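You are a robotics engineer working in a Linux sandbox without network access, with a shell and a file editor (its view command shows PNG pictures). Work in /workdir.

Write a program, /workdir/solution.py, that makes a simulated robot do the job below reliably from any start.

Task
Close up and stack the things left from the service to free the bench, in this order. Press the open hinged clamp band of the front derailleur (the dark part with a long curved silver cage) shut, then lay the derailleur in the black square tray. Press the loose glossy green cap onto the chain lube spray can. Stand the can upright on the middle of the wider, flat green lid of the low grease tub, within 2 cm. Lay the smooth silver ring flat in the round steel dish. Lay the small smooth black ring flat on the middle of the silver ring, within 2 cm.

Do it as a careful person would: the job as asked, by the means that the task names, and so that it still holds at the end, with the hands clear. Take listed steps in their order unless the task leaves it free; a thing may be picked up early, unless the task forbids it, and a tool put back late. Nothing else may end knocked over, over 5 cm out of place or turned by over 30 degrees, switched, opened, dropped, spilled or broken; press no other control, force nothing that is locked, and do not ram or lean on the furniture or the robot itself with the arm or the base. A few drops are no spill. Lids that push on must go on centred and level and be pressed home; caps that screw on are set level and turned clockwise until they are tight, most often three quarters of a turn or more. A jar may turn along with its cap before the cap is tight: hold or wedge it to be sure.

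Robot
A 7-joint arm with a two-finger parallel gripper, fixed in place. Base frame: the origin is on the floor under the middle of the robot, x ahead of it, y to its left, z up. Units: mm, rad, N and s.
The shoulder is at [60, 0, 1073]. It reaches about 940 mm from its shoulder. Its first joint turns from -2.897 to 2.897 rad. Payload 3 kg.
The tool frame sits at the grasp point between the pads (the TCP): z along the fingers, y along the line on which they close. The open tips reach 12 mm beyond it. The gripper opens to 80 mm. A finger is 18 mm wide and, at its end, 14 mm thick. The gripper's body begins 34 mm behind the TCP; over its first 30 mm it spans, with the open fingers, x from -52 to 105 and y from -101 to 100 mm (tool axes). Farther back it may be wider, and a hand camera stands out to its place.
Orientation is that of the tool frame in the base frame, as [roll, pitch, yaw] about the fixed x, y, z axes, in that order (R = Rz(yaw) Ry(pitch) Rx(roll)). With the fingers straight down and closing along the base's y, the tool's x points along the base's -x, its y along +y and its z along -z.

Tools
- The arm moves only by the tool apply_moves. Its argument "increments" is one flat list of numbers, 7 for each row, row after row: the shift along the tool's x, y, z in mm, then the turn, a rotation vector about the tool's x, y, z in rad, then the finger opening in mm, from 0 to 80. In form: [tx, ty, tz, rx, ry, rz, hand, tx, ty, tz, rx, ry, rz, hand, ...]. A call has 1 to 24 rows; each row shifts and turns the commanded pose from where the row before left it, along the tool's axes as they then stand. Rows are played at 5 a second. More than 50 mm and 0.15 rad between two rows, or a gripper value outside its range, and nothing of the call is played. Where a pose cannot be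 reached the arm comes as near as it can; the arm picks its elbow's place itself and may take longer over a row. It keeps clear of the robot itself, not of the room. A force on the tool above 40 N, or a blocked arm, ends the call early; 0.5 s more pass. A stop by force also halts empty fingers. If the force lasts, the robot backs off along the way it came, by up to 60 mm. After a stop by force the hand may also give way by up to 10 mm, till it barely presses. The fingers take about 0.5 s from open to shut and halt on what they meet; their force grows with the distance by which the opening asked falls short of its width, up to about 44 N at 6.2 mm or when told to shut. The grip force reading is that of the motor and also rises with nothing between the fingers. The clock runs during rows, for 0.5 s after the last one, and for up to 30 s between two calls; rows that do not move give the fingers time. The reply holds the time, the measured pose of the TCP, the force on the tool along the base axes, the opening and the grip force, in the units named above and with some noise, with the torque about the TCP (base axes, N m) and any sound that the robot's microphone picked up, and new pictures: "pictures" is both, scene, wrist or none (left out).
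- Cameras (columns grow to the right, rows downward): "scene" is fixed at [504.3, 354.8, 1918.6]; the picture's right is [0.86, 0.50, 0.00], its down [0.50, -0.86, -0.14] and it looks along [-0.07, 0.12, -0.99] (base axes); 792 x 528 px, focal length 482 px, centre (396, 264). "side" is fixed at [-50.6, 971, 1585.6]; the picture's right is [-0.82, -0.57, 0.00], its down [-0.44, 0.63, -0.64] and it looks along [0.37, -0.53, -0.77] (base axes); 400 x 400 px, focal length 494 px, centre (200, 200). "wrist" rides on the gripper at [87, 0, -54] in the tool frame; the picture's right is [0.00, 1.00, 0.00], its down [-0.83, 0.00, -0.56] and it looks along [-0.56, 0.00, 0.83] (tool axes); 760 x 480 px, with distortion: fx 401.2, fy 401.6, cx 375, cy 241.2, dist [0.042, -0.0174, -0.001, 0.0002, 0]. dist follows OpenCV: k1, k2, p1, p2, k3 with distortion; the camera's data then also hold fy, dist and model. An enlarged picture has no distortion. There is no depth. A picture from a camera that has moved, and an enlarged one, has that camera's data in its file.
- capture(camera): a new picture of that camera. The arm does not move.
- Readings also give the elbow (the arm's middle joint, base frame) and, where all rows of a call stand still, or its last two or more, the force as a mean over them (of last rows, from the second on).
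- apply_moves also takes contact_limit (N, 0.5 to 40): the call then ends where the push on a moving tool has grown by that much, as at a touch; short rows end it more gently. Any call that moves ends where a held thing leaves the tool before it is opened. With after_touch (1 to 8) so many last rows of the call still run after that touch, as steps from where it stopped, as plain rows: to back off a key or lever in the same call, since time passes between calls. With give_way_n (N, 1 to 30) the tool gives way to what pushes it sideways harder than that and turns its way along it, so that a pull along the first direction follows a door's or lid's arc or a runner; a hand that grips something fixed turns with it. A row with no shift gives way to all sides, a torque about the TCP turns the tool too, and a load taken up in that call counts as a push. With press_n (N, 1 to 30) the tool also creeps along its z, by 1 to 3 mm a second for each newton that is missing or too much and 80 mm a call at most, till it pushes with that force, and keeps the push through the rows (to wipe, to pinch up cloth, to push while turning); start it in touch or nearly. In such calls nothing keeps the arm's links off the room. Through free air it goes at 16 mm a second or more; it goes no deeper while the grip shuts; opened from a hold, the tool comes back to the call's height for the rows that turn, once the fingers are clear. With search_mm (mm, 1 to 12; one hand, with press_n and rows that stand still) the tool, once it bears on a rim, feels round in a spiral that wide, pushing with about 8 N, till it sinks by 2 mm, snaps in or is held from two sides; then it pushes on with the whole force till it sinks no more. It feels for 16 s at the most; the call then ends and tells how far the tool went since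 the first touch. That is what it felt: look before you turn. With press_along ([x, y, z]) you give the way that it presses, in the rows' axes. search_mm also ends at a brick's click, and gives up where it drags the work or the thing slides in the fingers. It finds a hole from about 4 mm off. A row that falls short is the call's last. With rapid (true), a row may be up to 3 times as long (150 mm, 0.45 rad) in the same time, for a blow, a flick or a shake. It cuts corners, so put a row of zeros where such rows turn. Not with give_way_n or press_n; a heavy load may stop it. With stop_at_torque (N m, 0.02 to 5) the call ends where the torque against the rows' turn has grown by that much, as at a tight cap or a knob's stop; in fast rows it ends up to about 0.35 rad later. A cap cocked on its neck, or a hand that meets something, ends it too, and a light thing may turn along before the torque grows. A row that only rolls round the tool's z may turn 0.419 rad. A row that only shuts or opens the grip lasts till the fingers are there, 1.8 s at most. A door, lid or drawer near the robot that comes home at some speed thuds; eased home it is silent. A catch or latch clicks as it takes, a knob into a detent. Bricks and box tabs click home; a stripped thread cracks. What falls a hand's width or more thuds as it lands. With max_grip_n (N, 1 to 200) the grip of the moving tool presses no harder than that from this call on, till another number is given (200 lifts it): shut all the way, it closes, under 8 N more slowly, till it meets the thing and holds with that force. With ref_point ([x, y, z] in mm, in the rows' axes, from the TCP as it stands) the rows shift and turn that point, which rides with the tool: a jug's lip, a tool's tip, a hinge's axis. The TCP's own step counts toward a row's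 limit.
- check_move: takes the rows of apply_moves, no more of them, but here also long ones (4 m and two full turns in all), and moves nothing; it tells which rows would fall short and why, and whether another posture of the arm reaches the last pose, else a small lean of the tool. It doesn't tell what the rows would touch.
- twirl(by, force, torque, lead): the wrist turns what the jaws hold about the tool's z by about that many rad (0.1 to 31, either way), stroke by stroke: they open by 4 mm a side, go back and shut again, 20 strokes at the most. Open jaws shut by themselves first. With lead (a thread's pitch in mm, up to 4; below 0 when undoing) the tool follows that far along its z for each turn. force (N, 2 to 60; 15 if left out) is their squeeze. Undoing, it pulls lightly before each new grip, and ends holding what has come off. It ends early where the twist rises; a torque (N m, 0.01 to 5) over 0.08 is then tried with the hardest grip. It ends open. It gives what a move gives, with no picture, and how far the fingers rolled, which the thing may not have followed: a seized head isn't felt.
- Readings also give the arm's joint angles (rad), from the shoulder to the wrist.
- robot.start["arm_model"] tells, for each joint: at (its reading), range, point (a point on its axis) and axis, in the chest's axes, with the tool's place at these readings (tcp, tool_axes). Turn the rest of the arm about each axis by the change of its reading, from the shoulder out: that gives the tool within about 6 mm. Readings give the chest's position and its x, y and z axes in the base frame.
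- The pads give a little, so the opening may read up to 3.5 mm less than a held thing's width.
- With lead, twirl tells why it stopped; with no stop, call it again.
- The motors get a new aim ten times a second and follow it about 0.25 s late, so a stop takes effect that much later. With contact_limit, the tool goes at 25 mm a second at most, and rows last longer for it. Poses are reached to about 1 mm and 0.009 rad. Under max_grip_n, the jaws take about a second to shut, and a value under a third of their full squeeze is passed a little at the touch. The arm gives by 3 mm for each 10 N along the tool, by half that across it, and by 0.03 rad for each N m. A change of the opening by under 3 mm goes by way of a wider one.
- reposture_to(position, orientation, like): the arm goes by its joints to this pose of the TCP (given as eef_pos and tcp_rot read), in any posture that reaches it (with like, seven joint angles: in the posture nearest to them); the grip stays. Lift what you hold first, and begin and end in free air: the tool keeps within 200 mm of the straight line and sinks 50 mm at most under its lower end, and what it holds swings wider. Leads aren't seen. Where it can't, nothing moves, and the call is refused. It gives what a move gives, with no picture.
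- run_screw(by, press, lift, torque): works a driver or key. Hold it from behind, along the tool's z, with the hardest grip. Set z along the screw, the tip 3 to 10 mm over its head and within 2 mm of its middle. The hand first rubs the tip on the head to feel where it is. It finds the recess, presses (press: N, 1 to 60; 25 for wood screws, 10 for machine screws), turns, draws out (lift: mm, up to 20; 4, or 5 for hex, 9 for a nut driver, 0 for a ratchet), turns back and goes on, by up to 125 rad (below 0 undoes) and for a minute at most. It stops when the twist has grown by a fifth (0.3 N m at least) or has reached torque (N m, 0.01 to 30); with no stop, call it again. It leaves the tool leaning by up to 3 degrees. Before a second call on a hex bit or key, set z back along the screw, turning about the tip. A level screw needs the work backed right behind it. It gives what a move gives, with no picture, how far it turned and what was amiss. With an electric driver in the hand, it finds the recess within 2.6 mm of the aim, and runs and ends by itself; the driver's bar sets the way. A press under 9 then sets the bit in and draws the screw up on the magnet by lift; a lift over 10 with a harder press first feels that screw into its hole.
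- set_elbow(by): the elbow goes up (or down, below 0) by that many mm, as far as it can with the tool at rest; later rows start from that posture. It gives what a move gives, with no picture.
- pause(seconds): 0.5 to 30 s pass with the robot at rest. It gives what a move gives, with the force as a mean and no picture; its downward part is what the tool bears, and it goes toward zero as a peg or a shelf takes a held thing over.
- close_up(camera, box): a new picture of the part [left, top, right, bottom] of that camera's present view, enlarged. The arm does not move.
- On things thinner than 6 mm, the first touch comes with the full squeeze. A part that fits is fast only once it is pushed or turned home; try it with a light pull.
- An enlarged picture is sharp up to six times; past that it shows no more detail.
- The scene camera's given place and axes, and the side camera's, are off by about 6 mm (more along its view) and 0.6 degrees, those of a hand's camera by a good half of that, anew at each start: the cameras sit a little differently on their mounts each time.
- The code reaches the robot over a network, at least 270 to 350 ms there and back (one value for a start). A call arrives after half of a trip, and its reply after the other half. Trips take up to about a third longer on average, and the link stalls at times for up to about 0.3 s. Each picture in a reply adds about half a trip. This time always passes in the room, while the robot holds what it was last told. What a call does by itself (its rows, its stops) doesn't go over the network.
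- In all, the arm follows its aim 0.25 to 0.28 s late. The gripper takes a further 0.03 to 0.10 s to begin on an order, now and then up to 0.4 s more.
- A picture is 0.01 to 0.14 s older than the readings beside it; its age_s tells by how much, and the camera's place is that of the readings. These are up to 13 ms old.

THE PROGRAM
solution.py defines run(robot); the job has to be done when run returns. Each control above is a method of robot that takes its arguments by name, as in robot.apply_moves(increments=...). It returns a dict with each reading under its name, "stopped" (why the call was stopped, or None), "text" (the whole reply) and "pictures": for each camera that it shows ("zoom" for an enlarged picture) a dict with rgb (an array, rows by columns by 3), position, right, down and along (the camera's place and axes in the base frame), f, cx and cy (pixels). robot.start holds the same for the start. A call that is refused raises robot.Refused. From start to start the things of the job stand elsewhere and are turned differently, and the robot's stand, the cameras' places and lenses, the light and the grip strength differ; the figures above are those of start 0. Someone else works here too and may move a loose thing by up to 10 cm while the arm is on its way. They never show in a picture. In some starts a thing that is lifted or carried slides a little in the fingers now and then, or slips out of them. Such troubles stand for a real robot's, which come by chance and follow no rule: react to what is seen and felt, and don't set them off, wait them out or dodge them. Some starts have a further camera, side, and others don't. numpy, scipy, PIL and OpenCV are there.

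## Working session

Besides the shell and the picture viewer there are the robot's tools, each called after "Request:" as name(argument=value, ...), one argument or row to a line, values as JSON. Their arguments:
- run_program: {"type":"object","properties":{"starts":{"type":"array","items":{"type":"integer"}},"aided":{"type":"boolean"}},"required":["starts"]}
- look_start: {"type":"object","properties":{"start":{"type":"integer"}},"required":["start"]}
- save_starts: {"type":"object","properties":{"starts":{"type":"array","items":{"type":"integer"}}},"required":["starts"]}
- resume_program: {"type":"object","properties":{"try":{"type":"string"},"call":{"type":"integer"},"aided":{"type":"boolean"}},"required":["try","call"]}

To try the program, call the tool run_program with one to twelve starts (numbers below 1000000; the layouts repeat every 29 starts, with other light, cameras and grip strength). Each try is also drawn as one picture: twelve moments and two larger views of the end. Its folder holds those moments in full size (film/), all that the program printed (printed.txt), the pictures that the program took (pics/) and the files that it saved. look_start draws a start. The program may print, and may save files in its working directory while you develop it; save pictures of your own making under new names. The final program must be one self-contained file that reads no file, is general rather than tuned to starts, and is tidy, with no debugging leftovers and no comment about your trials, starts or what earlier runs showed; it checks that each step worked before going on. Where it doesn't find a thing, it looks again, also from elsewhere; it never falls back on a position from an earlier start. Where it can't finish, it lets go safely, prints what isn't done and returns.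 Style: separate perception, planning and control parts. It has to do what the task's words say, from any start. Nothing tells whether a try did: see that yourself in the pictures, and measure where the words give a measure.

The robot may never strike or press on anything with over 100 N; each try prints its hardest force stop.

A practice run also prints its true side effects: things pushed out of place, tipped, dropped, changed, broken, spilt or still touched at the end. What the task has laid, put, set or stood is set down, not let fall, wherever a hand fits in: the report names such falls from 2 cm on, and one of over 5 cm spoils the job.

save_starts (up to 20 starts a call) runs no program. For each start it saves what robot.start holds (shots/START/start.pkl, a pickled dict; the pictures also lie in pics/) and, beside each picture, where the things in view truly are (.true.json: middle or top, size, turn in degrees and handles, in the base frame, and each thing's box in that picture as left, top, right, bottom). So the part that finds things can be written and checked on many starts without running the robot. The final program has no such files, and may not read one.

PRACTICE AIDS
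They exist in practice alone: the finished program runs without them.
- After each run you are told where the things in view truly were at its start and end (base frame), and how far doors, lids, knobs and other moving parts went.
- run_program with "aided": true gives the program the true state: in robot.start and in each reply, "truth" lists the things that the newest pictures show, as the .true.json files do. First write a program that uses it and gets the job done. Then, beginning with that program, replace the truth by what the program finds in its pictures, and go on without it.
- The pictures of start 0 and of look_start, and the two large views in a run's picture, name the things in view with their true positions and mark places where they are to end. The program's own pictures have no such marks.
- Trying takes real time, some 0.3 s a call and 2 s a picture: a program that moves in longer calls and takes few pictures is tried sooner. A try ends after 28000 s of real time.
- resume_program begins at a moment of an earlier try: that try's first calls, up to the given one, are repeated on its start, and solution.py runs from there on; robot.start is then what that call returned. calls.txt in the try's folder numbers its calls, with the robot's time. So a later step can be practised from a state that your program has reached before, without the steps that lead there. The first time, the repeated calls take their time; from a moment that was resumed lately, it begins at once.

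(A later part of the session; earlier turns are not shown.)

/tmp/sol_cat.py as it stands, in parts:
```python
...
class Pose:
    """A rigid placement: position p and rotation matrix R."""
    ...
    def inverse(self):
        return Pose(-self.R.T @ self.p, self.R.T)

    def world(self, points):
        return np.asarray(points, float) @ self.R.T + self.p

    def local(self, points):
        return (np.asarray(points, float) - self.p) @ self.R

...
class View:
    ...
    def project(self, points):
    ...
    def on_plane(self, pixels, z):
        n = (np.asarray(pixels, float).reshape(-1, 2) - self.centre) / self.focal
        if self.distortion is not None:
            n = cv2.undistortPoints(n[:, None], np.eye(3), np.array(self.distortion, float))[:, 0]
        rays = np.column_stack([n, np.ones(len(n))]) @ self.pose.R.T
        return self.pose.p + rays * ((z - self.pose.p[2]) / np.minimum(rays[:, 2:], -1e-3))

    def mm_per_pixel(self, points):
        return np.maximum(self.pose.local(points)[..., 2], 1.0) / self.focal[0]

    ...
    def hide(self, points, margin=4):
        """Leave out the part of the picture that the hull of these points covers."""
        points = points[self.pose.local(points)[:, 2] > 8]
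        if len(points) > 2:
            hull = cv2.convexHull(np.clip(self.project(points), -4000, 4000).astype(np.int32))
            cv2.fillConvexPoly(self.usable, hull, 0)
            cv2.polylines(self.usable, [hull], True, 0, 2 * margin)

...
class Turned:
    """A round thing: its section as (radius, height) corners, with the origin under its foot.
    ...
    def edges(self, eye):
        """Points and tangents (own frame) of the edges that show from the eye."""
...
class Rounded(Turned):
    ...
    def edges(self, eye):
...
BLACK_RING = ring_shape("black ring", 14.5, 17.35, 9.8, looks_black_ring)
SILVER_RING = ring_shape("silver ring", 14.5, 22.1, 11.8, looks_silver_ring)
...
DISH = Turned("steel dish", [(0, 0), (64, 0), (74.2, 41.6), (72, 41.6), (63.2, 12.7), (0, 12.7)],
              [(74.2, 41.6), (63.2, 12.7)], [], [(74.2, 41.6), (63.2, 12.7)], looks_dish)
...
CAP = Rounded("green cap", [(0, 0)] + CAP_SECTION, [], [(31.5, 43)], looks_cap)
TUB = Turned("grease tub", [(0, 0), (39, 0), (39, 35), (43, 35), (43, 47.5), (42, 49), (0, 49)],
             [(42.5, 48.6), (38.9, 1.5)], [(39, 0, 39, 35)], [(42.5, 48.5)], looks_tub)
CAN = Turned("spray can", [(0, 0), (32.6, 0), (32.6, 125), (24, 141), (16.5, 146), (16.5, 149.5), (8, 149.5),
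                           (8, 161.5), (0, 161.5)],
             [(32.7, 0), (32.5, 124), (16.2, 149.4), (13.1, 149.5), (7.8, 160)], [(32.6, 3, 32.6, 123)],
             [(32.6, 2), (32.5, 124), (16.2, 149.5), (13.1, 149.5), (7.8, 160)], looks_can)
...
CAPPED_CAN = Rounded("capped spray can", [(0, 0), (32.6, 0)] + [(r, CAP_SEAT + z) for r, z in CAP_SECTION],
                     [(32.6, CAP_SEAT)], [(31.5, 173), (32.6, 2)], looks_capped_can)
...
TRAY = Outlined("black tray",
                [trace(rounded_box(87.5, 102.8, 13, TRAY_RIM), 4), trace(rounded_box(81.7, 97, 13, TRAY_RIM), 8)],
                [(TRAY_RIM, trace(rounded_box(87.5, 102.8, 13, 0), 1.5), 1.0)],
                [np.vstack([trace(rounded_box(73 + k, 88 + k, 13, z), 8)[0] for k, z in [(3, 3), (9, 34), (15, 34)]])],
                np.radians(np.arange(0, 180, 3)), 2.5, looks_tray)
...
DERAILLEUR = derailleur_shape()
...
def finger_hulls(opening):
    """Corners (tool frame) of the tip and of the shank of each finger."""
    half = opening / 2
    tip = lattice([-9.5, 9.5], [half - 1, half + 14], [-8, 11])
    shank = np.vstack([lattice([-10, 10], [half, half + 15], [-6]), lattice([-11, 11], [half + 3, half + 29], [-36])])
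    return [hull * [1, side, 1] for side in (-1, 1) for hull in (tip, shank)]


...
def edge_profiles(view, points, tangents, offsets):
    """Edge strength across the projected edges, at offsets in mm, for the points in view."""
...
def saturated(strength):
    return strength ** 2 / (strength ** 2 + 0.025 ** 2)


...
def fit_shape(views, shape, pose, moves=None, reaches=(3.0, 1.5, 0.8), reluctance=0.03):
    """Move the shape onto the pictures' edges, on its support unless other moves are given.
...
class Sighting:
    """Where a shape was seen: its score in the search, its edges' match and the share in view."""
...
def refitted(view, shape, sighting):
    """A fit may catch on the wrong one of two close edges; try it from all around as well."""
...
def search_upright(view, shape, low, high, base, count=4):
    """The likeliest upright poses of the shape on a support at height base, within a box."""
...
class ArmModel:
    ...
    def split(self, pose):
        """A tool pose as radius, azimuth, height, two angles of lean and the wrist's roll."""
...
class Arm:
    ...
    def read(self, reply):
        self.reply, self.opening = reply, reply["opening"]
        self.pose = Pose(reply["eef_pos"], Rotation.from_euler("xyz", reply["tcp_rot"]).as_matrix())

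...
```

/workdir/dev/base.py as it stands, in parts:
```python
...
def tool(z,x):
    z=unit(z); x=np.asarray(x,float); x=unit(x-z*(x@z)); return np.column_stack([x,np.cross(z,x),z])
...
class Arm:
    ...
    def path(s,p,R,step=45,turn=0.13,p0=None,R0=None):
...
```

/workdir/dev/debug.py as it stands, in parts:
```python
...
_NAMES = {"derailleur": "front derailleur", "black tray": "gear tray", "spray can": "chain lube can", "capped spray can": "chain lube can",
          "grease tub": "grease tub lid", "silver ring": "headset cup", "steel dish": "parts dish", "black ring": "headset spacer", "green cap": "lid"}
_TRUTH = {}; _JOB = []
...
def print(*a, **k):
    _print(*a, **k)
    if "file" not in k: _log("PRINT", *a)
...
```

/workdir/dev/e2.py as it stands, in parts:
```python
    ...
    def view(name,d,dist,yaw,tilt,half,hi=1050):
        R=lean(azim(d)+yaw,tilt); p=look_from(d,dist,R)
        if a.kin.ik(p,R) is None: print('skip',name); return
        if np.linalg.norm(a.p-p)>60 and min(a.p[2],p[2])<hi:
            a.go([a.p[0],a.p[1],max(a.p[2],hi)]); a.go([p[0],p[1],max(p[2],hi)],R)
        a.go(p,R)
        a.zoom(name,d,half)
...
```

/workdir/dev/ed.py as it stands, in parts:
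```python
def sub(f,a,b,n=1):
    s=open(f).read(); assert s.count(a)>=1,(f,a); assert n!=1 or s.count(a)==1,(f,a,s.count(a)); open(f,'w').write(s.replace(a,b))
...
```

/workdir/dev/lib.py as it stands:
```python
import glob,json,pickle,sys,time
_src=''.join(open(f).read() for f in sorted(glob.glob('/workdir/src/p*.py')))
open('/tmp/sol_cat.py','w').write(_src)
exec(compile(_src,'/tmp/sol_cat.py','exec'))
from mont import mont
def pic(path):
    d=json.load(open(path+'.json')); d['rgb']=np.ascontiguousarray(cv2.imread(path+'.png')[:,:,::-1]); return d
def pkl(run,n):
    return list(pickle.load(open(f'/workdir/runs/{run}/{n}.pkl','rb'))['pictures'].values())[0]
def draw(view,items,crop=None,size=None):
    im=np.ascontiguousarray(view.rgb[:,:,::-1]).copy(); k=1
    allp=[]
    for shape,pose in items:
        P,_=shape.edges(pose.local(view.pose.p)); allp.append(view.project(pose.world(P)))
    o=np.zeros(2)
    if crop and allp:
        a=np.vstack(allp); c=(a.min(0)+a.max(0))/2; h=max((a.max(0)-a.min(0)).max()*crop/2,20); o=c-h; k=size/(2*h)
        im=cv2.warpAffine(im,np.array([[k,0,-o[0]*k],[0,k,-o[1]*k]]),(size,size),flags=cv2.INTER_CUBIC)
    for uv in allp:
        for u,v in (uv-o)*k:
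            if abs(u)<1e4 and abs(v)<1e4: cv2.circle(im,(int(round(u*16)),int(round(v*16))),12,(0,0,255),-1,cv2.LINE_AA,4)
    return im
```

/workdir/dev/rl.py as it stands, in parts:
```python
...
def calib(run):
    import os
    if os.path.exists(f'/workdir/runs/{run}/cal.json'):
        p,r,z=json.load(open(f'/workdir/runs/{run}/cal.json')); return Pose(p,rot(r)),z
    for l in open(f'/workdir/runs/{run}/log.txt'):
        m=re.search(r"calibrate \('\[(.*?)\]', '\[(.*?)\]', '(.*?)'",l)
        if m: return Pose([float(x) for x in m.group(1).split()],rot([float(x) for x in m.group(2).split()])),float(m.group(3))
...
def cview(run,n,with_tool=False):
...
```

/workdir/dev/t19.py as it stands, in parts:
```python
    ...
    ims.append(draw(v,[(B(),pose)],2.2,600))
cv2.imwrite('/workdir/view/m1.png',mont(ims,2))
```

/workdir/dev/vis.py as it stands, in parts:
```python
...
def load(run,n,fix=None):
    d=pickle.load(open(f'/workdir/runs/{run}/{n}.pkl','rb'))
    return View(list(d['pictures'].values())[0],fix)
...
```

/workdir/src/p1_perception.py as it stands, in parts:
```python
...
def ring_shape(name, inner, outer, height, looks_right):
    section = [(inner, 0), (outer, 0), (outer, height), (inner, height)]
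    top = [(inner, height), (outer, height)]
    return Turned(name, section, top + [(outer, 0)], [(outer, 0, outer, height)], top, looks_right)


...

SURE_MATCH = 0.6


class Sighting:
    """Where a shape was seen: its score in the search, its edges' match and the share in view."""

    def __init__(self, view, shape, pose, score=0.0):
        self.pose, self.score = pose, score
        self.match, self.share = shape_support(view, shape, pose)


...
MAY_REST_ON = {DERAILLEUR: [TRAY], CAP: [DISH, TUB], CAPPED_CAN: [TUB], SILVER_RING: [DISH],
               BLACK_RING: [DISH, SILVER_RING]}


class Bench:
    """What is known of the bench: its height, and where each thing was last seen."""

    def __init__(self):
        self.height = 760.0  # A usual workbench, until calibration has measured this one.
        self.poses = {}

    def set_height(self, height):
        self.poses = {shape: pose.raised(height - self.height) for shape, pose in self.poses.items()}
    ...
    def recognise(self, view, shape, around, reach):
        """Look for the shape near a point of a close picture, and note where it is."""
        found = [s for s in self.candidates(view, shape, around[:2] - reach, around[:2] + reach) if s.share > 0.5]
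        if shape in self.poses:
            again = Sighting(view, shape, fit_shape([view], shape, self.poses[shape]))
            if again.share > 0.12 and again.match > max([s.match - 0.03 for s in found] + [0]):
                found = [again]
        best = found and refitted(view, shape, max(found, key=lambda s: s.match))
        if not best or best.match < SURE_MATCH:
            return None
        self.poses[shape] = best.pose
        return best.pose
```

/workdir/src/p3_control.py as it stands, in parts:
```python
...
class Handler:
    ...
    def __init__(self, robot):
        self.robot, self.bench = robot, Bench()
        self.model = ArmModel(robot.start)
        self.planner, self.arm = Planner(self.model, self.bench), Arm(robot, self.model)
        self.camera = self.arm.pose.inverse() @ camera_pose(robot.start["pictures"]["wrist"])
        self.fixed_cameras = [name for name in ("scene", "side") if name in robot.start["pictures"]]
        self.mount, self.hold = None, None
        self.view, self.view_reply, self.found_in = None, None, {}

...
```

```bash
cd /workdir && cat > dev/t26.py <<'E'
# dataset of ring candidates (true and false) in wrist pictures
import sys; sys.path.insert(0,'/workdir/dev')
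from rl import *
def views(run):
    lines=open(f'/workdir/runs/{run}/log.txt').read().splitlines(); op=80; held=False; cal=False
    for l in lines:
        m=re.search(r' op (\S+)',l)
        if m: op=float(m.group(1))
        m=re.search(r'#(\d+) capture wrist',l)
        if m:
            v=cview(run,int(m.group(1)))
            if v.tool is None:
                cam=Pose([87,0,-54],np.column_stack([[0,1,0],[-.83,0,-.56],[-.56,0,.83]])); cam.R=Rotation.from_matrix(cam.R).as_matrix(); v.tool=v.given@cam.inverse()
            for h in finger_hulls(op): v.hide(v.tool.world(h))
            yield int(m.group(1)),v
def truths(run,name):
    out=[]
    for l in open(f'/workdir/runs/{run}/log.txt'):
        m=re.search(r'  seen '+name+r' \[(\S+) (\S+) (\S+)\].*err \[(\S+) (\S+)\]',l)
        if m: a=[float(x) for x in m.groups()]; out.append([a[0]-a[3],a[1]-a[4],a[2]])
    return np.array(out)
if __name__=='__main__':
    out=[]
    for run in sys.argv[2:]:
        z=calib(run)[1]
        for n,v in views(run):
            c=v.on_plane([[380,200]],z)[0]
            for shape in (BLACK_RING,SILVER_RING):
                T=truths(run,shape.name)
                if not len(T): continue
                for s in search_upright(v,shape,c[:2]-260,c[:2]+260,z,6):
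                    if s.share<0.5: continue
                    s=refitted(v,shape,s) if s.match>0.45 else s
                    d=np.linalg.norm(T[:,:2]-s.pose.p[:2],axis=1); k=d.argmin()
                    out.append((run,n,shape.name,s.pose.p,s.match,s.score,d[k],T[k,2]-z,float(v.mm_per_pixel(s.pose.p))))
        print(run,len(out),flush=True)
    pickle.dump(out,open(sys.argv[1],'wb'))
E
export OMP_NUM_THREADS=1 OPENBLAS_NUM_THREADS=1; R=$(ls runs | grep '^019'); A=$(echo $R | cut -d' ' -f1-6); B=$(echo $R | cut -d' ' -f7-12); (timeout 560 python dev/t26.py /tmp/rc1.pkl $A & timeout 560 python dev/t26.py /tmp/rc2.pkl $B; wait)
```

```text
019_start18 373
019_start24 375
019_start19 749
019_start25 747
019_start20 1131
```

```bash
cd /workdir && sed -i 's/s=refitted(v,shape,s) if s.match>0.45 else s/s=refitted(v,shape,s) if s.match>0.55 else s/; s/        print(run,len(out),flush=True)/        print(run,len(out),flush=True); pickle.dump(out,open(sys.argv[1],"wb"))/' dev/t26.py && export OMP_NUM_THREADS=1 OPENBLAS_NUM_THREADS=1; R=$(ls runs | grep '^019'); A=$(echo $R | cut -d' ' -f1-6); B=$(echo $R | cut -d' ' -f7-12); nohup python dev/t26.py /tmp/rc1.pkl $A 014_start12 014_start16 > /tmp/rc1.log 2>&1 &
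cd /workdir; export OMP_NUM_THREADS=1 OPENBLAS_NUM_THREADS=1; nohup python dev/t26.py /tmp/rc2.pkl 019_start8 019_start24 019_start25 019_start26 019_start28 014_start10 016_start11 016_start15 > /tmp/rc2.log 2>&1 &
cd /workdir; sed -n '/^ *[0-9]* #10[0-9] /,/^ *[0-9]* #119/p' runs/019_start27/log.txt | cut -c1-220; cat runs/019_start27/calls.txt | sed -n 108,120p | cut -c1-150
```

```text
  428 #100 apply  1  t258 [93.8 721.1 1024.4] F [-0.3 -0.3 0.5] op 80.1 q [1.3 0.6 0.3 1.3 -0.2 1.2 -0.5]  
  429 #101 capture wrist eef [93.8 721.1 1024.4]
  430    seen capped spray can [74.4 752.6 760.1] yaw 0 tilt 0 match 0.89 share 1.00 err [0.4 -0.4]
  430    plan 0.00 [752.84 1.55 913.37 0.00 0.00 -0.54]
  431    plan inf
  431    plan 0.15 [752.84 1.55 913.37 -0.15 -0.00 -1.59]
  431    plan 0.62 [795.52 1.39 962.37 -0.05 -0.14 -2.80]
  431    plan 0.15 [752.84 1.55 914.87 -0.30 -0.01 -1.59]
  432    plan 0.26 [795.52 1.39 963.87 -0.23 -0.19 -2.27]
  432    plan 0.15 [752.84 1.55 913.37 -0.15 -0.00 -1.59]
  433 #102 apply  1  t262 [93.7 721.0 1025.6] F [-0.2 0.8 -0.8] op 80.1 q [1.3 0.6 0.3 1.3 -0.2 1.2 -0.5]  
  435 #103 apply 12  t265 [75.7 752.8 1026.1] F [0.9 -0.1 -0.6] op 80.1 q [1.3 0.8 0.4 1.1 -0.4 1.3 -1.4]  
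  436 #104 repos  0  t267 [75.6 753.1 1026.7] F [-0.5 0.6 -0.3] op 80.1 q [1.6 0.7 0.0 1.1 -0.2 1.3 -1.5]  
  437 #105 apply  4  t268 [74.4 752.2 967.6] F [0.3 0.2 0.2] op 80.1 q [1.6 0.8 0.0 1.2 -0.2 1.2 -1.5]  
  438 #106 capture wrist eef [74.4 752.2 967.6]
  438    seen capped spray can [74.7 752.7 760.1] yaw 0 tilt 0 match 0.95 share 1.00 err [0.7 -0.3]
  439 #107 apply  6 7.0 t271 [74.7 753.2 941.5] F [-0.5 -0.4 0.6] op 80.1 q [1.6 0.8 0.1 1.2 -0.2 1.1 -1.5]  
  441 #108 apply 10 6.0 t274 [75.4 752.0 913.1] F [-1.3 0.2 0.2] op 80.1 q [1.5 0.8 0.1 1.2 -0.2 1.1 -1.5]  
  442 #109 apply  3  t276 [75.2 751.9 913.2] F [-0.6 0.2 0.2] op 65.8 q [1.5 0.8 0.1 1.2 -0.2 1.1 -1.5]  
  444 #110 apply  6  t279 [75.5 751.5 928.1] F [0.1 0.4 -1.0] op 65.7 q [1.5 0.8 0.1 1.2 -0.2 1.1 -1.5]  | HELD true-tool [-14 2 85] true-belief [-1 -1 -14] tilt 1/0
  445    plan 0.51 [796.07 1.39 962.20 -0.05 -0.14 -2.80]
  448 #111 apply  5  t282 [75.2 752.3 993.4] F [-0.7 -0.7 -2.2] op 65.7 q [1.5 0.7 0.1 1.2 -0.2 1.2 -1.5]  | HELD true-tool [-14 1 85] true-belief [-1 -1 -14] tilt 1/0
  448       truth lid [74.0, 752.0, 980.0] -45.0 tilt 1 was [74.0, 751.0, 914.0]
  452 #112 apply 12  t286 [190.8 766.6 994.0] F [0.0 0.3 -0.4] op 0.0 q [1.3 0.8 0.2 1.2 -0.2 1.1 -2.7] STOP stopped in row 12: the held thing left the tool; the commanded pose is now the measured one heard: thud | HELD 
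  452       TRUTH-MOVED lid [65.0, 594.0, 793.0] -36.0 tilt 90 was [74.0, 752.0, 980.0]
  452 PRINT stand the can on the grease tub: stopped in row 12: the held thing left the tool; the commanded pose is now the measured one
  454 #113 pause  0  t289 [190.8 766.6 994.2] F [0.1 0.6 -0.2] op 0.0 q [1.3 0.8 0.2 1.2 -0.2 1.1 -2.7]  | HELD true-tool [-164 -66 179] true-belief [-125 -83 -129] tilt 90/0
  454       TRUTH-MOVED lid [23.0, 625.0, 792.0] 144.0 tilt 90 was [65.0, 594.0, 793.0]
  454 #114 apply  2  t290 [190.3 766.5 1024.8] F [0.0 0.7 -0.7] op 0.0 q [1.3 0.7 0.2 1.2 -0.2 1.1 -2.7]  
  455    plan 0.44 [745.23 1.39 1067.22 0.00 0.00 -0.18]
  458 #115 apply 24  t296 [190.6 737.2 1064.2] F [-1.0 -0.3 0.2] op 0.0 q [1.4 0.7 -0.1 1.1 0.0 1.4 -0.4]  
  459 #116 apply  6  t298 [191.4 733.9 1067.0] F [1.2 -0.4 0.0] op 0.0 q [1.5 0.7 -0.1 1.1 0.1 1.4 -0.2]  
  459 #117 apply  1  t299 [191.3 733.9 1067.1] F [0.4 -0.1 0.2] op 0.0 q [1.5 0.7 -0.1 1.1 0.1 1.4 -0.2]  
  461 #118 capture wrist eef [191.3 733.9 1067.1]
  465    NOT seen capped spray can
  467 #119 capture scene eef [191.3 733.9 1067.1]
108 274.1 s apply_moves
109 275.7 s apply_moves
110 279.0 s apply_moves
111 282.1 s apply_moves
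112 285.9 s apply_moves
113 288.7 s pause
114 289.9 s apply_moves
115 295.9 s apply_moves
116 297.9 s apply_moves
117 299.0 s apply_moves
118 299.3 s capture
119 302.4 s capture
120 306.3 s capture
```

View /workdir/runs/019_start27/film.png

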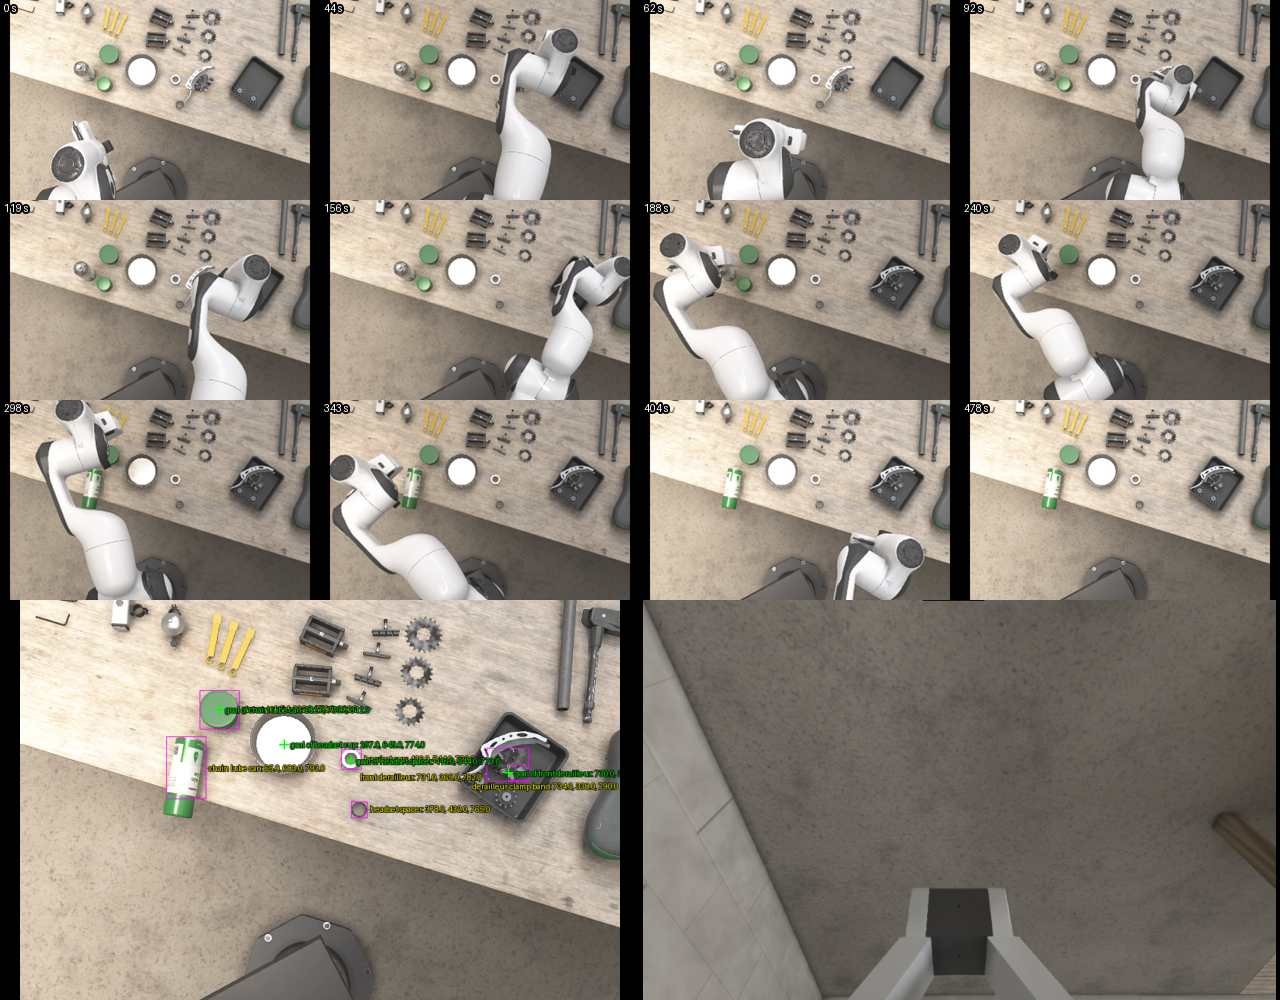

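```bash
cd /workdir && for f in $(grep -l "left the tool" runs/01[3-9]*/log.txt); do echo == $f; grep -B6 -m1 "left the tool" $f | grep "#" | sed 's/q \[[^]]*\]//; s/STOP stopped in//; s/; the commanded pose is now the measured one//' | cut -c1-200 | tail -3; done; echo; echo slides; python - <<'E'
import re,glob
for f in sorted(glob.glob('/workdir/runs/01[3-9]_*/log.txt')):
    prev=None
    for l in open(f):
        m=re.search(r'#(\d+) .* op (\S+).*true-belief \[(\S+) (\S+) (\S+)\]',l)
        if m:
            b=[float(x) for x in m.groups()[2:]]
            if float(m.group(2))>5 and abs(b[2]-(prev or 0))>3.5 and b[2]<-3.5: print(f.split('/')[-2],m.group(1),m.group(2),b)
            prev=b[2]
        elif ' op ' in l: prev=None
E
```

```text
== runs/016_start9/log.txt
  271 #154 apply  3  t364 [465.7 550.8 774.7] F [0.1 -0.5 -0.2] op 44.1   
  273 #155 apply  6  t366 [465.8 550.2 789.5] F [0.1 -0.3 -0.2] op 44.1   | HELD true-tool [-1 -0 9] true-belief [-0 -0 1] tilt 0/0
  274 #156 apply  5  t368 [465.6 551.3 861.7] F [-0.4 0.1 0.5] op 0.0   row 5: the held thing left the tool | HELD true-tool [-14 -9 95] true-belief [-2 -8 -86] tilt 0/0
== runs/019_start21/log.txt
  471 #148 capture wrist eef [391.8 391.6 862.3]
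  474 #149 apply  1 7.0 t349 [391.8 391.5 861.1] F [0.4 -0.7 -0.7] op 43.8   | HELD true-tool [0 -1 7] true-belief [0 1 0] tilt 0/0
  477 #150 apply 14 7.0 t353 [392.6 391.3 798.8] F [-0.5 -0.4 0.1] op 0.1   row 14: the held thing left the tool | HELD true-tool [-2 -1 19] true-belief [-1 2 -12] tilt 0/1
== runs/019_start27/log.txt
  444 #110 apply  6  t279 [75.5 751.5 928.1] F [0.1 0.4 -1.0] op 65.7   | HELD true-tool [-14 2 85] true-belief [-1 -1 -14] tilt 1/0
  448 #111 apply  5  t282 [75.2 752.3 993.4] F [-0.7 -0.7 -2.2] op 65.7   | HELD true-tool [-14 1 85] true-belief [-1 -1 -14] tilt 1/0
  452 #112 apply 12  t286 [190.8 766.6 994.0] F [0.0 0.3 -0.4] op 0.0   row 12: the held thing left the tool heard: thud | HELD true-tool [-170 -14 178] true-belief [-83 -114 -129] tilt 90/0
== runs/019_start28/log.txt
  515 #143 apply  6  t366 [459.3 34.6 787.4] F [0.2 -0.2 -0.4] op 44.2   | HELD true-tool [1 1 6] true-belief [-1 -0 1] tilt 0/0
  517 #144 apply  5  t368 [459.2 34.9 861.4] F [-0.3 0.6 -0.1] op 44.2   | HELD true-tool [1 -0 6] true-belief [0 -0 1] tilt 0/0
  520 #145 apply 15  t373 [549.2 231.4 860.8] F [0.4 -1.6 0.6] op 0.1   row 15: the held thing left the tool | HELD true-tool [6 -2 81] true-belief [-1 -6 -74] tilt 0/0

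slides
016_start9 177 33.8 [1.0, 2.0, -12.0]
019_start27 110 65.7 [-1.0, -1.0, -14.0]
019_start8 87 64.6 [-0.0, 0.0, -8.0]
```

```bash
sleep 570; cat /tmp/rc1.log /tmp/rc2.log
```

```text
019_start18 373
019_start19 749
019_start20 1131
019_start21 1579
019_start22 1955
019_start23 2327
019_start8 489
019_start24 864
019_start25 1236
019_start26 1616
019_start28 2017
```

```bash
cd /workdir && cat > dev/t27.py <<'E'
import sys; sys.path.insert(0,'/workdir/dev')
from t26 import *
rows=pickle.load(open('/tmp/rc1.pkl','rb'))+pickle.load(open('/tmp/rc2.pkl','rb'))
def sharp(view,shape,pose,tol=0.5):
    points,tangents=shape.edges(pose.local(view.pose.p))
    px=float(view.mm_per_pixel(pose.p)); reach=max(2.0,2.5*px)
    offsets=np.linspace(-reach,reach,21)
    keep,_,_,scale,s=edge_profiles(view,pose.world(points),tangents@pose.R.T,offsets)
    b,a,c=s[:,:-2],s[:,1:-1],s[:,2:]
    t=max(tol,0.7*px)
    return float((((a>b)&(a>=c))*saturated(a)*np.exp(-0.5*(offsets[1:-1]/t)**2)).max(1).mean())
out=[]; cache={}
for run,n,name,p,match,score,d,dz,px in rows:
    if match<0.55: continue
    if (run,n) not in cache:
        if not cache or list(cache)[0][0]!=run: cache={(run,k):v for k,v in views(run)}
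    v=cache[(run,n)]; shape=BLACK_RING if name=='black ring' else SILVER_RING
    out.append((run,n,name,p,match,sharp(v,shape,Pose(p)),d,dz,px))
pickle.dump(out,open('/tmp/rc3.pkl','wb'))
for name in ('black ring','silver ring'):
    T=np.array([(r[4],r[5],r[8]) for r in out if r[2]==name and r[6]<5 and r[7]<3 and r[8]<1.3])
    F=[r for r in out if r[2]==name and r[6]>25 and r[8]<1.3]
    print(name,len(T),'true match',np.percentile(T[:,0],[0,2,5,10,50]).round(2),'sharp',np.percentile(T[:,1],[0,2,5,10,50]).round(2))
    print(' false',len(F))
    for r in sorted(F,key=lambda r:-r[4])[:14]: print('  ',r[0],r[1],r[3][:2].round(),'%.2f %.2f px %.2f'%(r[4],r[5],r[8]))
    print(' low true')
    for r in sorted([r for r in out if r[2]==name and r[6]<5 and r[7]<3 and r[8]<1.3],key=lambda r:r[4])[:8]: print('  ',r[0],r[1],r[3][:2].round(),'%.2f %.2f px %.2f d %.1f'%(r[4],r[5],r[8],r[6]))
E
python dev/t27.py
```

```text
black ring 107 true match [0.76 0.78 0.83 0.9  0.94] sharp [0.29 0.36 0.39 0.43 0.65]
 false 161
   019_start18 98 [780. 703.] 0.89 0.44 px 1.12
   019_start23 70 [828. 701.] 0.86 0.48 px 1.23
   019_start18 105 [776. 701.] 0.85 0.52 px 1.26
   019_start18 108 [781. 703.] 0.85 0.39 px 1.10
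   019_start19 115 [1008.  -88.] 0.84 0.48 px 1.12
   019_start19 107 [1010.  -90.] 0.81 0.42 px 0.98
   019_start19 118 [1009.  -90.] 0.80 0.44 px 1.06
   019_start22 71 [825. 651.] 0.80 0.45 px 1.04
   019_start19 93 [1011.  -90.] 0.79 0.32 px 0.94
   019_start23 9 [654.  23.] 0.79 0.35 px 1.09
   019_start8 196 [157. 936.] 0.78 0.46 px 1.00
   019_start8 189 [157. 935.] 0.77 0.45 px 1.00
   019_start8 215 [444. 466.] 0.77 0.21 px 0.90
   019_start8 181 [157. 936.] 0.76 0.43 px 0.99
 low true
   019_start18 10 [486. 272.] 0.76 0.30 px 0.91 d 3.3
   019_start8 215 [349. 359.] 0.77 0.38 px 0.70 d 3.0
   019_start18 155 [482. 269.] 0.78 0.47 px 0.37 d 1.9
   019_start8 177 [349. 359.] 0.78 0.38 px 0.70 d 3.1
   019_start8 208 [349. 359.] 0.78 0.35 px 0.70 d 3.0
   019_start28 41 [552.  88.] 0.83 0.43 px 0.71 d 3.1
   019_start26 37 [547. -69.] 0.85 0.29 px 0.73 d 2.6
   019_start21 4 [580. 146.] 0.87 0.74 px 0.88 d 0.3
silver ring 85 true match [0.74 0.76 0.81 0.83 0.94] sharp [0.49 0.53 0.6  0.66 0.76]
 false 135
   019_start25 82 [690. 697.] 0.82 0.42 px 0.76
   019_start25 82 [691. 698.] 0.80 0.54 px 0.76
   019_start26 82 [736. 626.] 0.75 0.28 px 0.77
   019_start26 104 [877. 594.] 0.74 0.23 px 1.22
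   019_start28 152 [892. 264.] 0.72 0.42 px 0.80
   019_start18 70 [546. 615.] 0.72 0.41 px 0.95
   019_start20 134 [564. 805.] 0.72 0.42 px 1.17
   019_start21 70 [ 40. 828.] 0.72 0.37 px 0.97
   019_start22 139 [ 734. -208.] 0.71 0.46 px 0.68
   019_start20 108 [ 236. 1010.] 0.70 0.30 px 1.24
   019_start26 37 [827. -22.] 0.70 0.25 px 1.10
   019_start18 70 [553. 612.] 0.70 0.37 px 0.95
   019_start18 70 [552. 619.] 0.69 0.40 px 0.96
   019_start28 102 [826. 595.] 0.69 0.30 px 1.12
 low true
   019_start26 43 [524. 136.] 0.74 0.54 px 0.74 d 0.3
   019_start24 14 [475.  89.] 0.75 0.49 px 0.88 d 1.4
   019_start18 27 [476.  67.] 0.76 0.51 px 0.63 d 1.4
   019_start21 132 [496. 367.] 0.80 0.67 px 0.46 d 0.5
   019_start23 17 [654.  20.] 0.81 0.61 px 1.25 d 0.1
   019_start22 136 [548. -53.] 0.82 0.57 px 0.70 d 0.3
   019_start23 23 [655.  20.] 0.82 0.67 px 0.55 d 1.0
   019_start23 6 [654.  20.] 0.82 0.60 px 0.89 d 0.6
```

```bash
cd /workdir && cat > /tmp/a.py <<'E'
import sys; sys.path.insert(0,'/workdir/dev')
from t26 import *
out=pickle.load(open('/tmp/rc3.pkl','rb')); ims=[]
def uniq(rs,k):
    o=[]
    for r in rs:
        if not any(q[0]==r[0] and np.linalg.norm(q[3]-r[3])<15 for q in o): o.append(r)
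    return o[:k]
for name,shape in (('black ring',BLACK_RING),('silver ring',SILVER_RING)):
    F=uniq(sorted([r for r in out if r[2]==name and r[6]>25 and r[8]<1.3],key=lambda r:-r[4]),8)
    T=uniq(sorted([r for r in out if r[2]==name and r[6]<5 and r[7]<3 and r[8]<1.3],key=lambda r:r[5]),8)
    for rs in F,T:
        row=[]
        for r in rs:
            v=cview(r[0],r[1]); a=draw(v,[(shape,Pose(r[3]))],crop=2.0,size=150)
            P,_=shape.edges(Pose(r[3]).local(v.pose.p)); uv=v.project(Pose(r[3]).world(P)); c=(uv.min(0)+uv.max(0))/2; h=max((uv.max(0)-uv.min(0)).max(),20); k=150/(2*h); o=c-h
            b=cv2.warpAffine(np.ascontiguousarray(v.rgb[:,:,::-1]),np.array([[k,0,-o[0]*k],[0,k,-o[1]*k]]),(150,150),flags=cv2.INTER_CUBIC)
            cv2.putText(b,'%.2f %.2f'%(r[4],r[5]),(2,12),0,0.45,(255,0,0),1); row.append(np.vstack([b,a]))
        ims.append(np.hstack(row))
cv2.imwrite('/workdir/view/m1.png',np.vstack(ims))
E
python /tmp/a.py
```

```text
(no output)
```

View /workdir/view/m1.png

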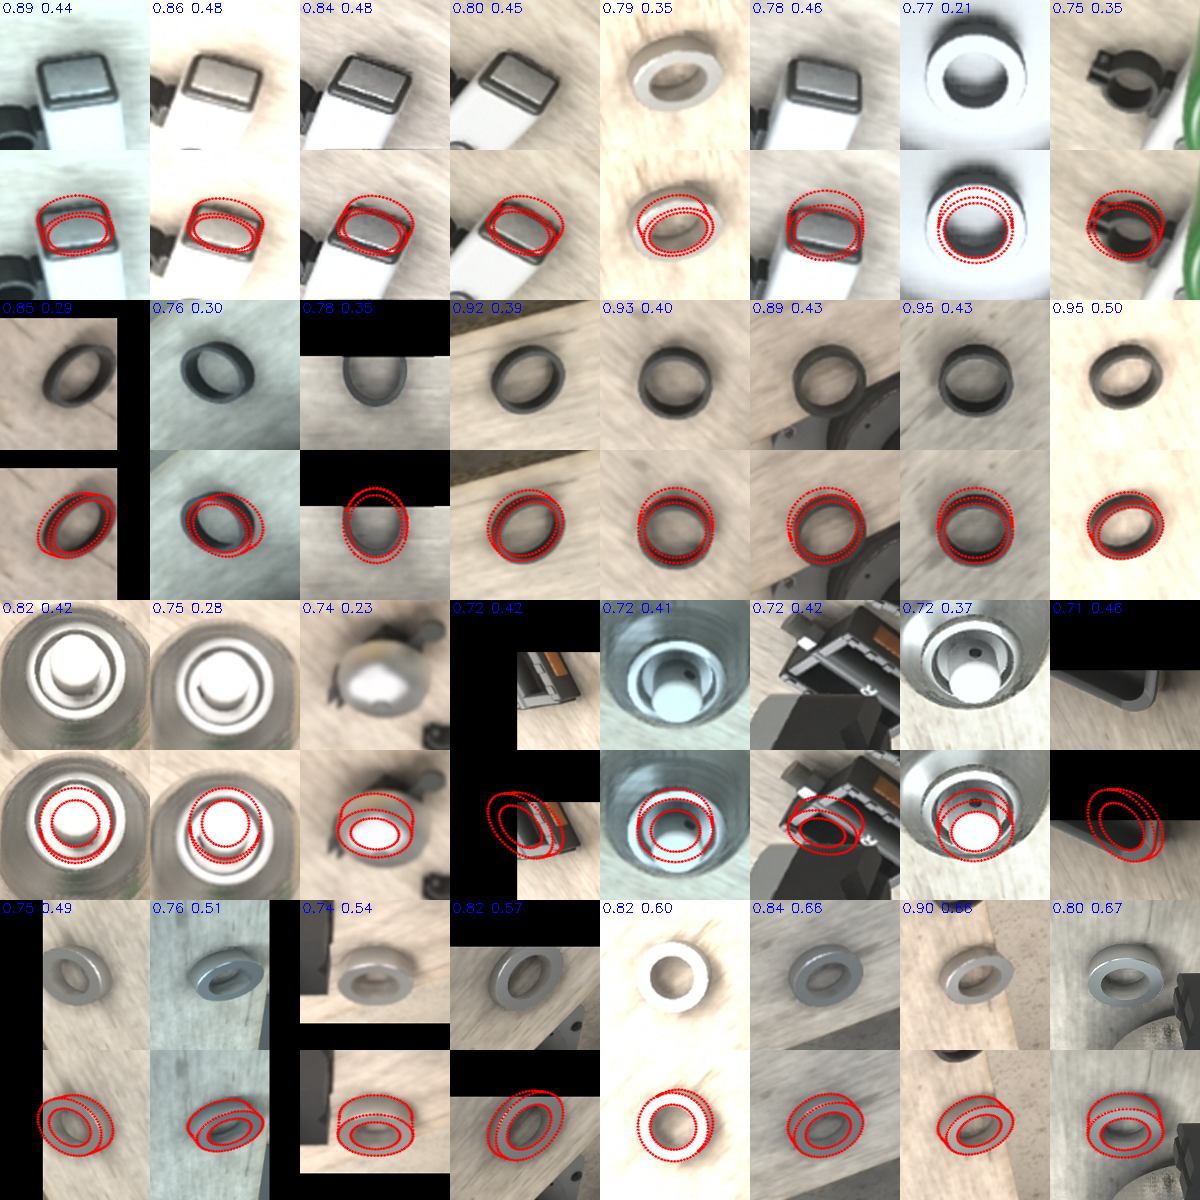

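```bash
cd /workdir && cat /tmp/rc1.log /tmp/rc2.log | wc -l; cat > dev/t28.py <<'E'
import sys; sys.path.insert(0,'/workdir/dev')
from t26 import *
rows=pickle.load(open('/tmp/rc1.pkl','rb'))+pickle.load(open('/tmp/rc2.pkl','rb'))
def sharp(view,shape,pose,tol=0.6):
    points,tangents=shape.edges(pose.local(view.pose.p))
    px=float(view.mm_per_pixel(pose.p)); t=max(tol,0.8*px)
    offsets=np.linspace(-2.5*t,2.5*t,17)
    keep,_,_,scale,s=edge_profiles(view,pose.world(points),tangents@pose.R.T,offsets)
    if not keep.any(): return 0
    b,a,c=s[:,:-2],s[:,1:-1],s[:,2:]
    return float((((a>b)&(a>=c))*saturated(a)*np.exp(-0.5*(offsets[1:-1]/t)**2)).max(1).mean())
def ring2(name, inner, outer, height, looks_right):
    section = [(inner, 0), (outer, 0), (outer, height), (inner, height)]
    top = [(inner, height), (outer, height)]
    return Turned(name, section, top + [(outer, 0),(inner,0)], [(outer, 0, outer, height)], top, looks_right)
S={'black ring':ring2("black ring", 14.5, 17.35, 9.8, looks_black_ring),'silver ring':ring2("silver ring", 14.5, 22.1, 11.8, looks_silver_ring)}
if __name__=='__main__':
    out=[]; cache={}
    for run,n,name,p,match,score,d,dz,px in rows:
        if match<0.6 or px>1.3: continue
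        if not cache or list(cache)[0][0]!=run: cache={(run,k):v for k,v in views(run)}; TT={k:truths(run,k) for k in S}
        v=cache[(run,n)]; shape=S[name]
        s=refitted(v,shape,Sighting(v,shape,fit_shape([v],shape,Pose(p))))
        T=TT[name]; dd=np.linalg.norm(T[:,:2]-s.pose.p[:2],axis=1)
        out.append((run,n,name,s.pose.p,s.match,sharp(v,shape,s.pose),dd.min(),dz,px,s.share,d))
    pickle.dump(out,open('/tmp/rc3.pkl','wb'))
    for name in S:
        TR=[r for r in out if r[2]==name and r[6]<5 and r[7]<3 and r[9]>0.8]
        T=np.array([(r[4],r[5],r[6],r[10]) for r in TR])
        F=[r for r in out if r[2]==name and r[6]>25 and r[9]>0.8]
        print(name,len(T),'true match',np.percentile(T[:,0],[0,2,5,10,50]).round(2),'sharp',np.percentile(T[:,1],[0,2,5,10,50]).round(2),'err new/old',np.percentile(T[:,2],[50,90,98]).round(1),np.percentile(T[:,3],[50,90,98]).round(1))
        print(' false',len(F),'match',np.sort([r[4] for r in F])[::-1][:10].round(2))
        for r in sorted(F,key=lambda r:-r[5])[:6]: print('  ',r[0],r[1],r[3][:2].round(),'%.2f %.2f px %.2f'%(r[4],r[5],r[8]))
        print(' low true')
        for r in sorted(TR,key=lambda r:r[5])[:6]: print('  ',r[0],r[1],r[3][:2].round(),'%.2f %.2f px %.2f d %.1f'%(r[4],r[5],r[8],r[6]))
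E
python dev/t28.py
```

```text
16
black ring 164 true match [0.77 0.88 0.9  0.91 0.93] sharp [0.33 0.41 0.51 0.58 0.69] err new/old [0.7 1.6 3.9] [0.9 3.2 8.1]
 false 91 match [0.82 0.81 0.78 0.77 0.77 0.77 0.76 0.75 0.74 0.73]
   019_start18 105 [776. 701.] 0.78 0.50 px 1.26
   019_start23 70 [828. 701.] 0.82 0.48 px 1.23
   019_start19 115 [1008.  -88.] 0.77 0.48 px 1.12
   019_start18 98 [778. 702.] 0.81 0.46 px 1.12
   019_start8 196 [157. 936.] 0.73 0.45 px 1.00
   019_start19 49 [ 353. -539.] 0.55 0.45 px 0.44
 low true
   014_start16 171 [423. 486.] 0.90 0.33 px 0.87 d 4.7
   019_start24 124 [350. 173.] 0.90 0.40 px 0.83 d 3.1
   019_start28 34 [549.  92.] 0.88 0.40 px 0.74 d 2.6
   014_start16 12 [419. 490.] 0.93 0.41 px 0.96 d 1.6
   019_start28 177 [548.  88.] 0.88 0.41 px 0.88 d 3.9
   019_start18 150 [479. 270.] 0.91 0.41 px 0.88 d 4.1
silver ring 118 true match [0.72 0.75 0.78 0.81 0.89] sharp [0.4  0.56 0.62 0.66 0.74] err new/old [0.8 1.8 2.4] [0.8 1.8 2.3]
 false 72 match [0.71 0.71 0.69 0.67 0.67 0.66 0.65 0.65 0.65 0.65]
   019_start25 82 [691. 698.] 0.71 0.51 px 0.76
   019_start25 82 [691. 698.] 0.71 0.50 px 0.76
   019_start8 18 [347. 356.] 0.67 0.45 px 0.72
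   014_start10 16 [500. 674.] 0.58 0.43 px 1.20
   019_start25 65 [808. 763.] 0.64 0.42 px 1.16
   016_start15 76 [502. 831.] 0.65 0.40 px 1.21
 low true
   014_start12 23 [578. 282.] 0.89 0.40 px 0.52 d 2.7
   019_start24 14 [475.  89.] 0.73 0.56 px 0.88 d 0.8
   019_start26 43 [524. 136.] 0.72 0.56 px 0.74 d 0.3
   019_start23 6 [654.  20.] 0.77 0.57 px 0.89 d 0.6
   016_start15 49 [544.  10.] 0.76 0.59 px 0.54 d 0.6
   019_start23 17 [654.  20.] 0.78 0.61 px 1.25 d 0.2
```

```bash
cd /workdir && cat > dev/t29.py <<'E'
import sys; sys.path.insert(0,'/workdir/dev')
from t28 import *
res={}
for run in sorted(r.split('/')[-1] for r in glob.glob('/workdir/runs/01[69]_*')):
    V=dict(views(run)); z=calib(run)[1]; n=None; silver=None; blackon=False
    for l in open(f'/workdir/runs/{run}/log.txt'):
        m=re.search(r'#(\d+) capture wrist',l)
        if m: n=int(m.group(1))
        m=re.search(r'  seen (black ring|silver ring) \[(\S+) (\S+) (\S+)\].*match (\S+) share (\S+) err \[(\S+) (\S+)\]',l)
        if not m or abs(float(m.group(7)))>20 or float(m.group(6))<0.99: continue
        p=np.array([float(x) for x in m.groups()[1:4]]); name=m.group(1); shape=S[name]; v=V[n]
        s=refitted(v,shape,Sighting(v,shape,fit_shape([v],shape,Pose(p))))
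        res.setdefault((name,round((p[2]-z)/6)),[]).append((round(s.match,2),float(m.group(5)),run,n))
        if name=='silver ring' and p[2]>z+8 and not any(k[0]=='black ring' and k[1]>2 and x[2]==run for k in res for x in res[k]):
            B=S['black ring']; c=[]
            for top in (p[2],p[2]+11.8): c+=[refitted(v,B,q) for q in search_upright(v,B,p[:2]-20,p[:2]+20,top,2)]
            if c: res.setdefault(('FALSE black',0),[]).append((round(max(q.match for q in c),2),0,run,n))
for k,v in res.items(): print(k,len(v),sorted(set(v),reverse=k[0][0]=='F')[:7])
E
python dev/t29.py
```

```text
('silver ring', 0) 34 [(0.78, 0.8, '019_start21', 132), (0.81, 0.84, '019_start8', 140), (0.81, 0.85, '016_start15', 147), (0.83, 0.88, '019_start23', 151), (0.85, 0.86, '016_start11', 143), (0.85, 0.86, '019_start21', 127), (0.85, 0.88, '019_start25', 138)]
('silver ring', 2) 61 [(0.68, 0.64, '019_start8', 177), (0.69, 0.67, '019_start8', 185), (0.7, 0.71, '019_start28', 173), (0.7, 0.71, '019_start8', 200), (0.7, 0.72, '019_start28', 173), (0.71, 0.64, '019_start8', 208), (0.73, 0.63, '019_start8', 193)]
('FALSE black', 0) 49 [(0.74, 0, '019_start28', 155), (0.74, 0, '019_start21', 160), (0.73, 0, '016_start5', 169), (0.72, 0, '019_start25', 155), (0.71, 0, '019_start26', 161), (0.71, 0, '019_start21', 180), (0.7, 0, '019_start23', 167)]
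('black ring', 0) 28 [(0.9, 0.91, '019_start25', 159), (0.91, 0.91, '019_start22', 159), (0.91, 0.92, '016_start5', 177), (0.91, 0.93, '019_start18', 155), (0.92, 0.93, '016_start11', 171), (0.92, 0.94, '019_start26', 165), (0.93, 0.93, '019_start21', 190)]
('black ring', 4) 14 [(0.88, 0.88, '019_start21', 210), (0.88, 0.91, '016_start11', 190), (0.88, 0.91, '016_start15', 193), (0.92, 0.94, '019_start26', 186), (0.93, 0.95, '019_start28', 201), (0.93, 0.96, '019_start18', 170), (0.93, 0.97, '016_start5', 194)]
```

```bash
cd /workdir && cat dev/ed.py && cat > /tmp/e.py <<'E'
import sys; sys.path.insert(0,'/workdir/dev')
from ed import *
sub(V,'top + [(outer, 0)], [(outer','top + [(inner, 0), (outer, 0)], [(outer')
sub(V,'''SURE_MATCH = 0.6


class Sighting''','''class Sighting''')
sub(V,'''               BLACK_RING: [DISH, SILVER_RING]}
''','''               BLACK_RING: [DISH, SILVER_RING]}
# The match that tells a thing from what looks like it; a little less confirms it where it was before.
SURE_MATCH = {DERAILLEUR: 0.64, TRAY: 0.64, CAN: 0.64, CAP: 0.8, CAPPED_CAN: 0.72, TUB: 0.75, DISH: 0.75,
              SILVER_RING: 0.72, BLACK_RING: 0.86}
''')
sub(V,'''        self.poses = {}

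    def set_height''','''        self.poses, self.found_in = {}, {}

    def set_height''')
sub(V,'''        if shape in self.poses:
            again = Sighting(view, shape, fit_shape([view], shape, self.poses[shape]))
            if again.share > 0.12 and again.match > max([s.match - 0.03 for s in found] + [0]):
                found = [again]
        best = found and refitted(view, shape, max(found, key=lambda s: s.match))
        if not best or best.match < SURE_MATCH:
            return None
        self.poses[shape] = best.pose
        return best.pose''','''        needed = SURE_MATCH[shape]
        if shape in self.poses:
            again = Sighting(view, shape, fit_shape([view], shape, self.poses[shape]))
            if again.share > 0.12 and again.match > max([s.match - 0.03 for s in found] + [0]):
                found, needed = [again], needed - 0.08 * (shape in self.found_in)
        best = found and refitted(view, shape, max(found, key=lambda s: s.match))
        if not best or best.match < needed:
            return None
        self.poses[shape], self.found_in[shape] = best.pose, view
        return best.pose''')
print(open(C).read().count('found_in'),open(J).read().count('found_in'))
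E
python /tmp/e.py; grep -n "found_in" src/p3* src/p4*
```

```text
def sub(f,a,b,n=1):
    s=open(f).read(); assert s.count(a)>=1,(f,a); assert n!=1 or s.count(a)==1,(f,a,s.count(a)); open(f,'w').write(s.replace(a,b))
G='src/p0_geometry.py'; V='src/p1_perception.py'; P='src/p2_planning.py'; C='src/p3_control.py'; J='src/p4_job.py'
3 1
src/p3_control.py:97:        self.view, self.view_reply, self.found_in = None, None, {}
src/p3_control.py:205:            self.found_in[shape] = self.view
src/p3_control.py:240:        view = copy.copy(self.found_in[shape])
src/p4_job.py:45:            wheels = tray.local(clutter(self.handler.found_in[TRAY], tray.p + UP * 9, 125))
```

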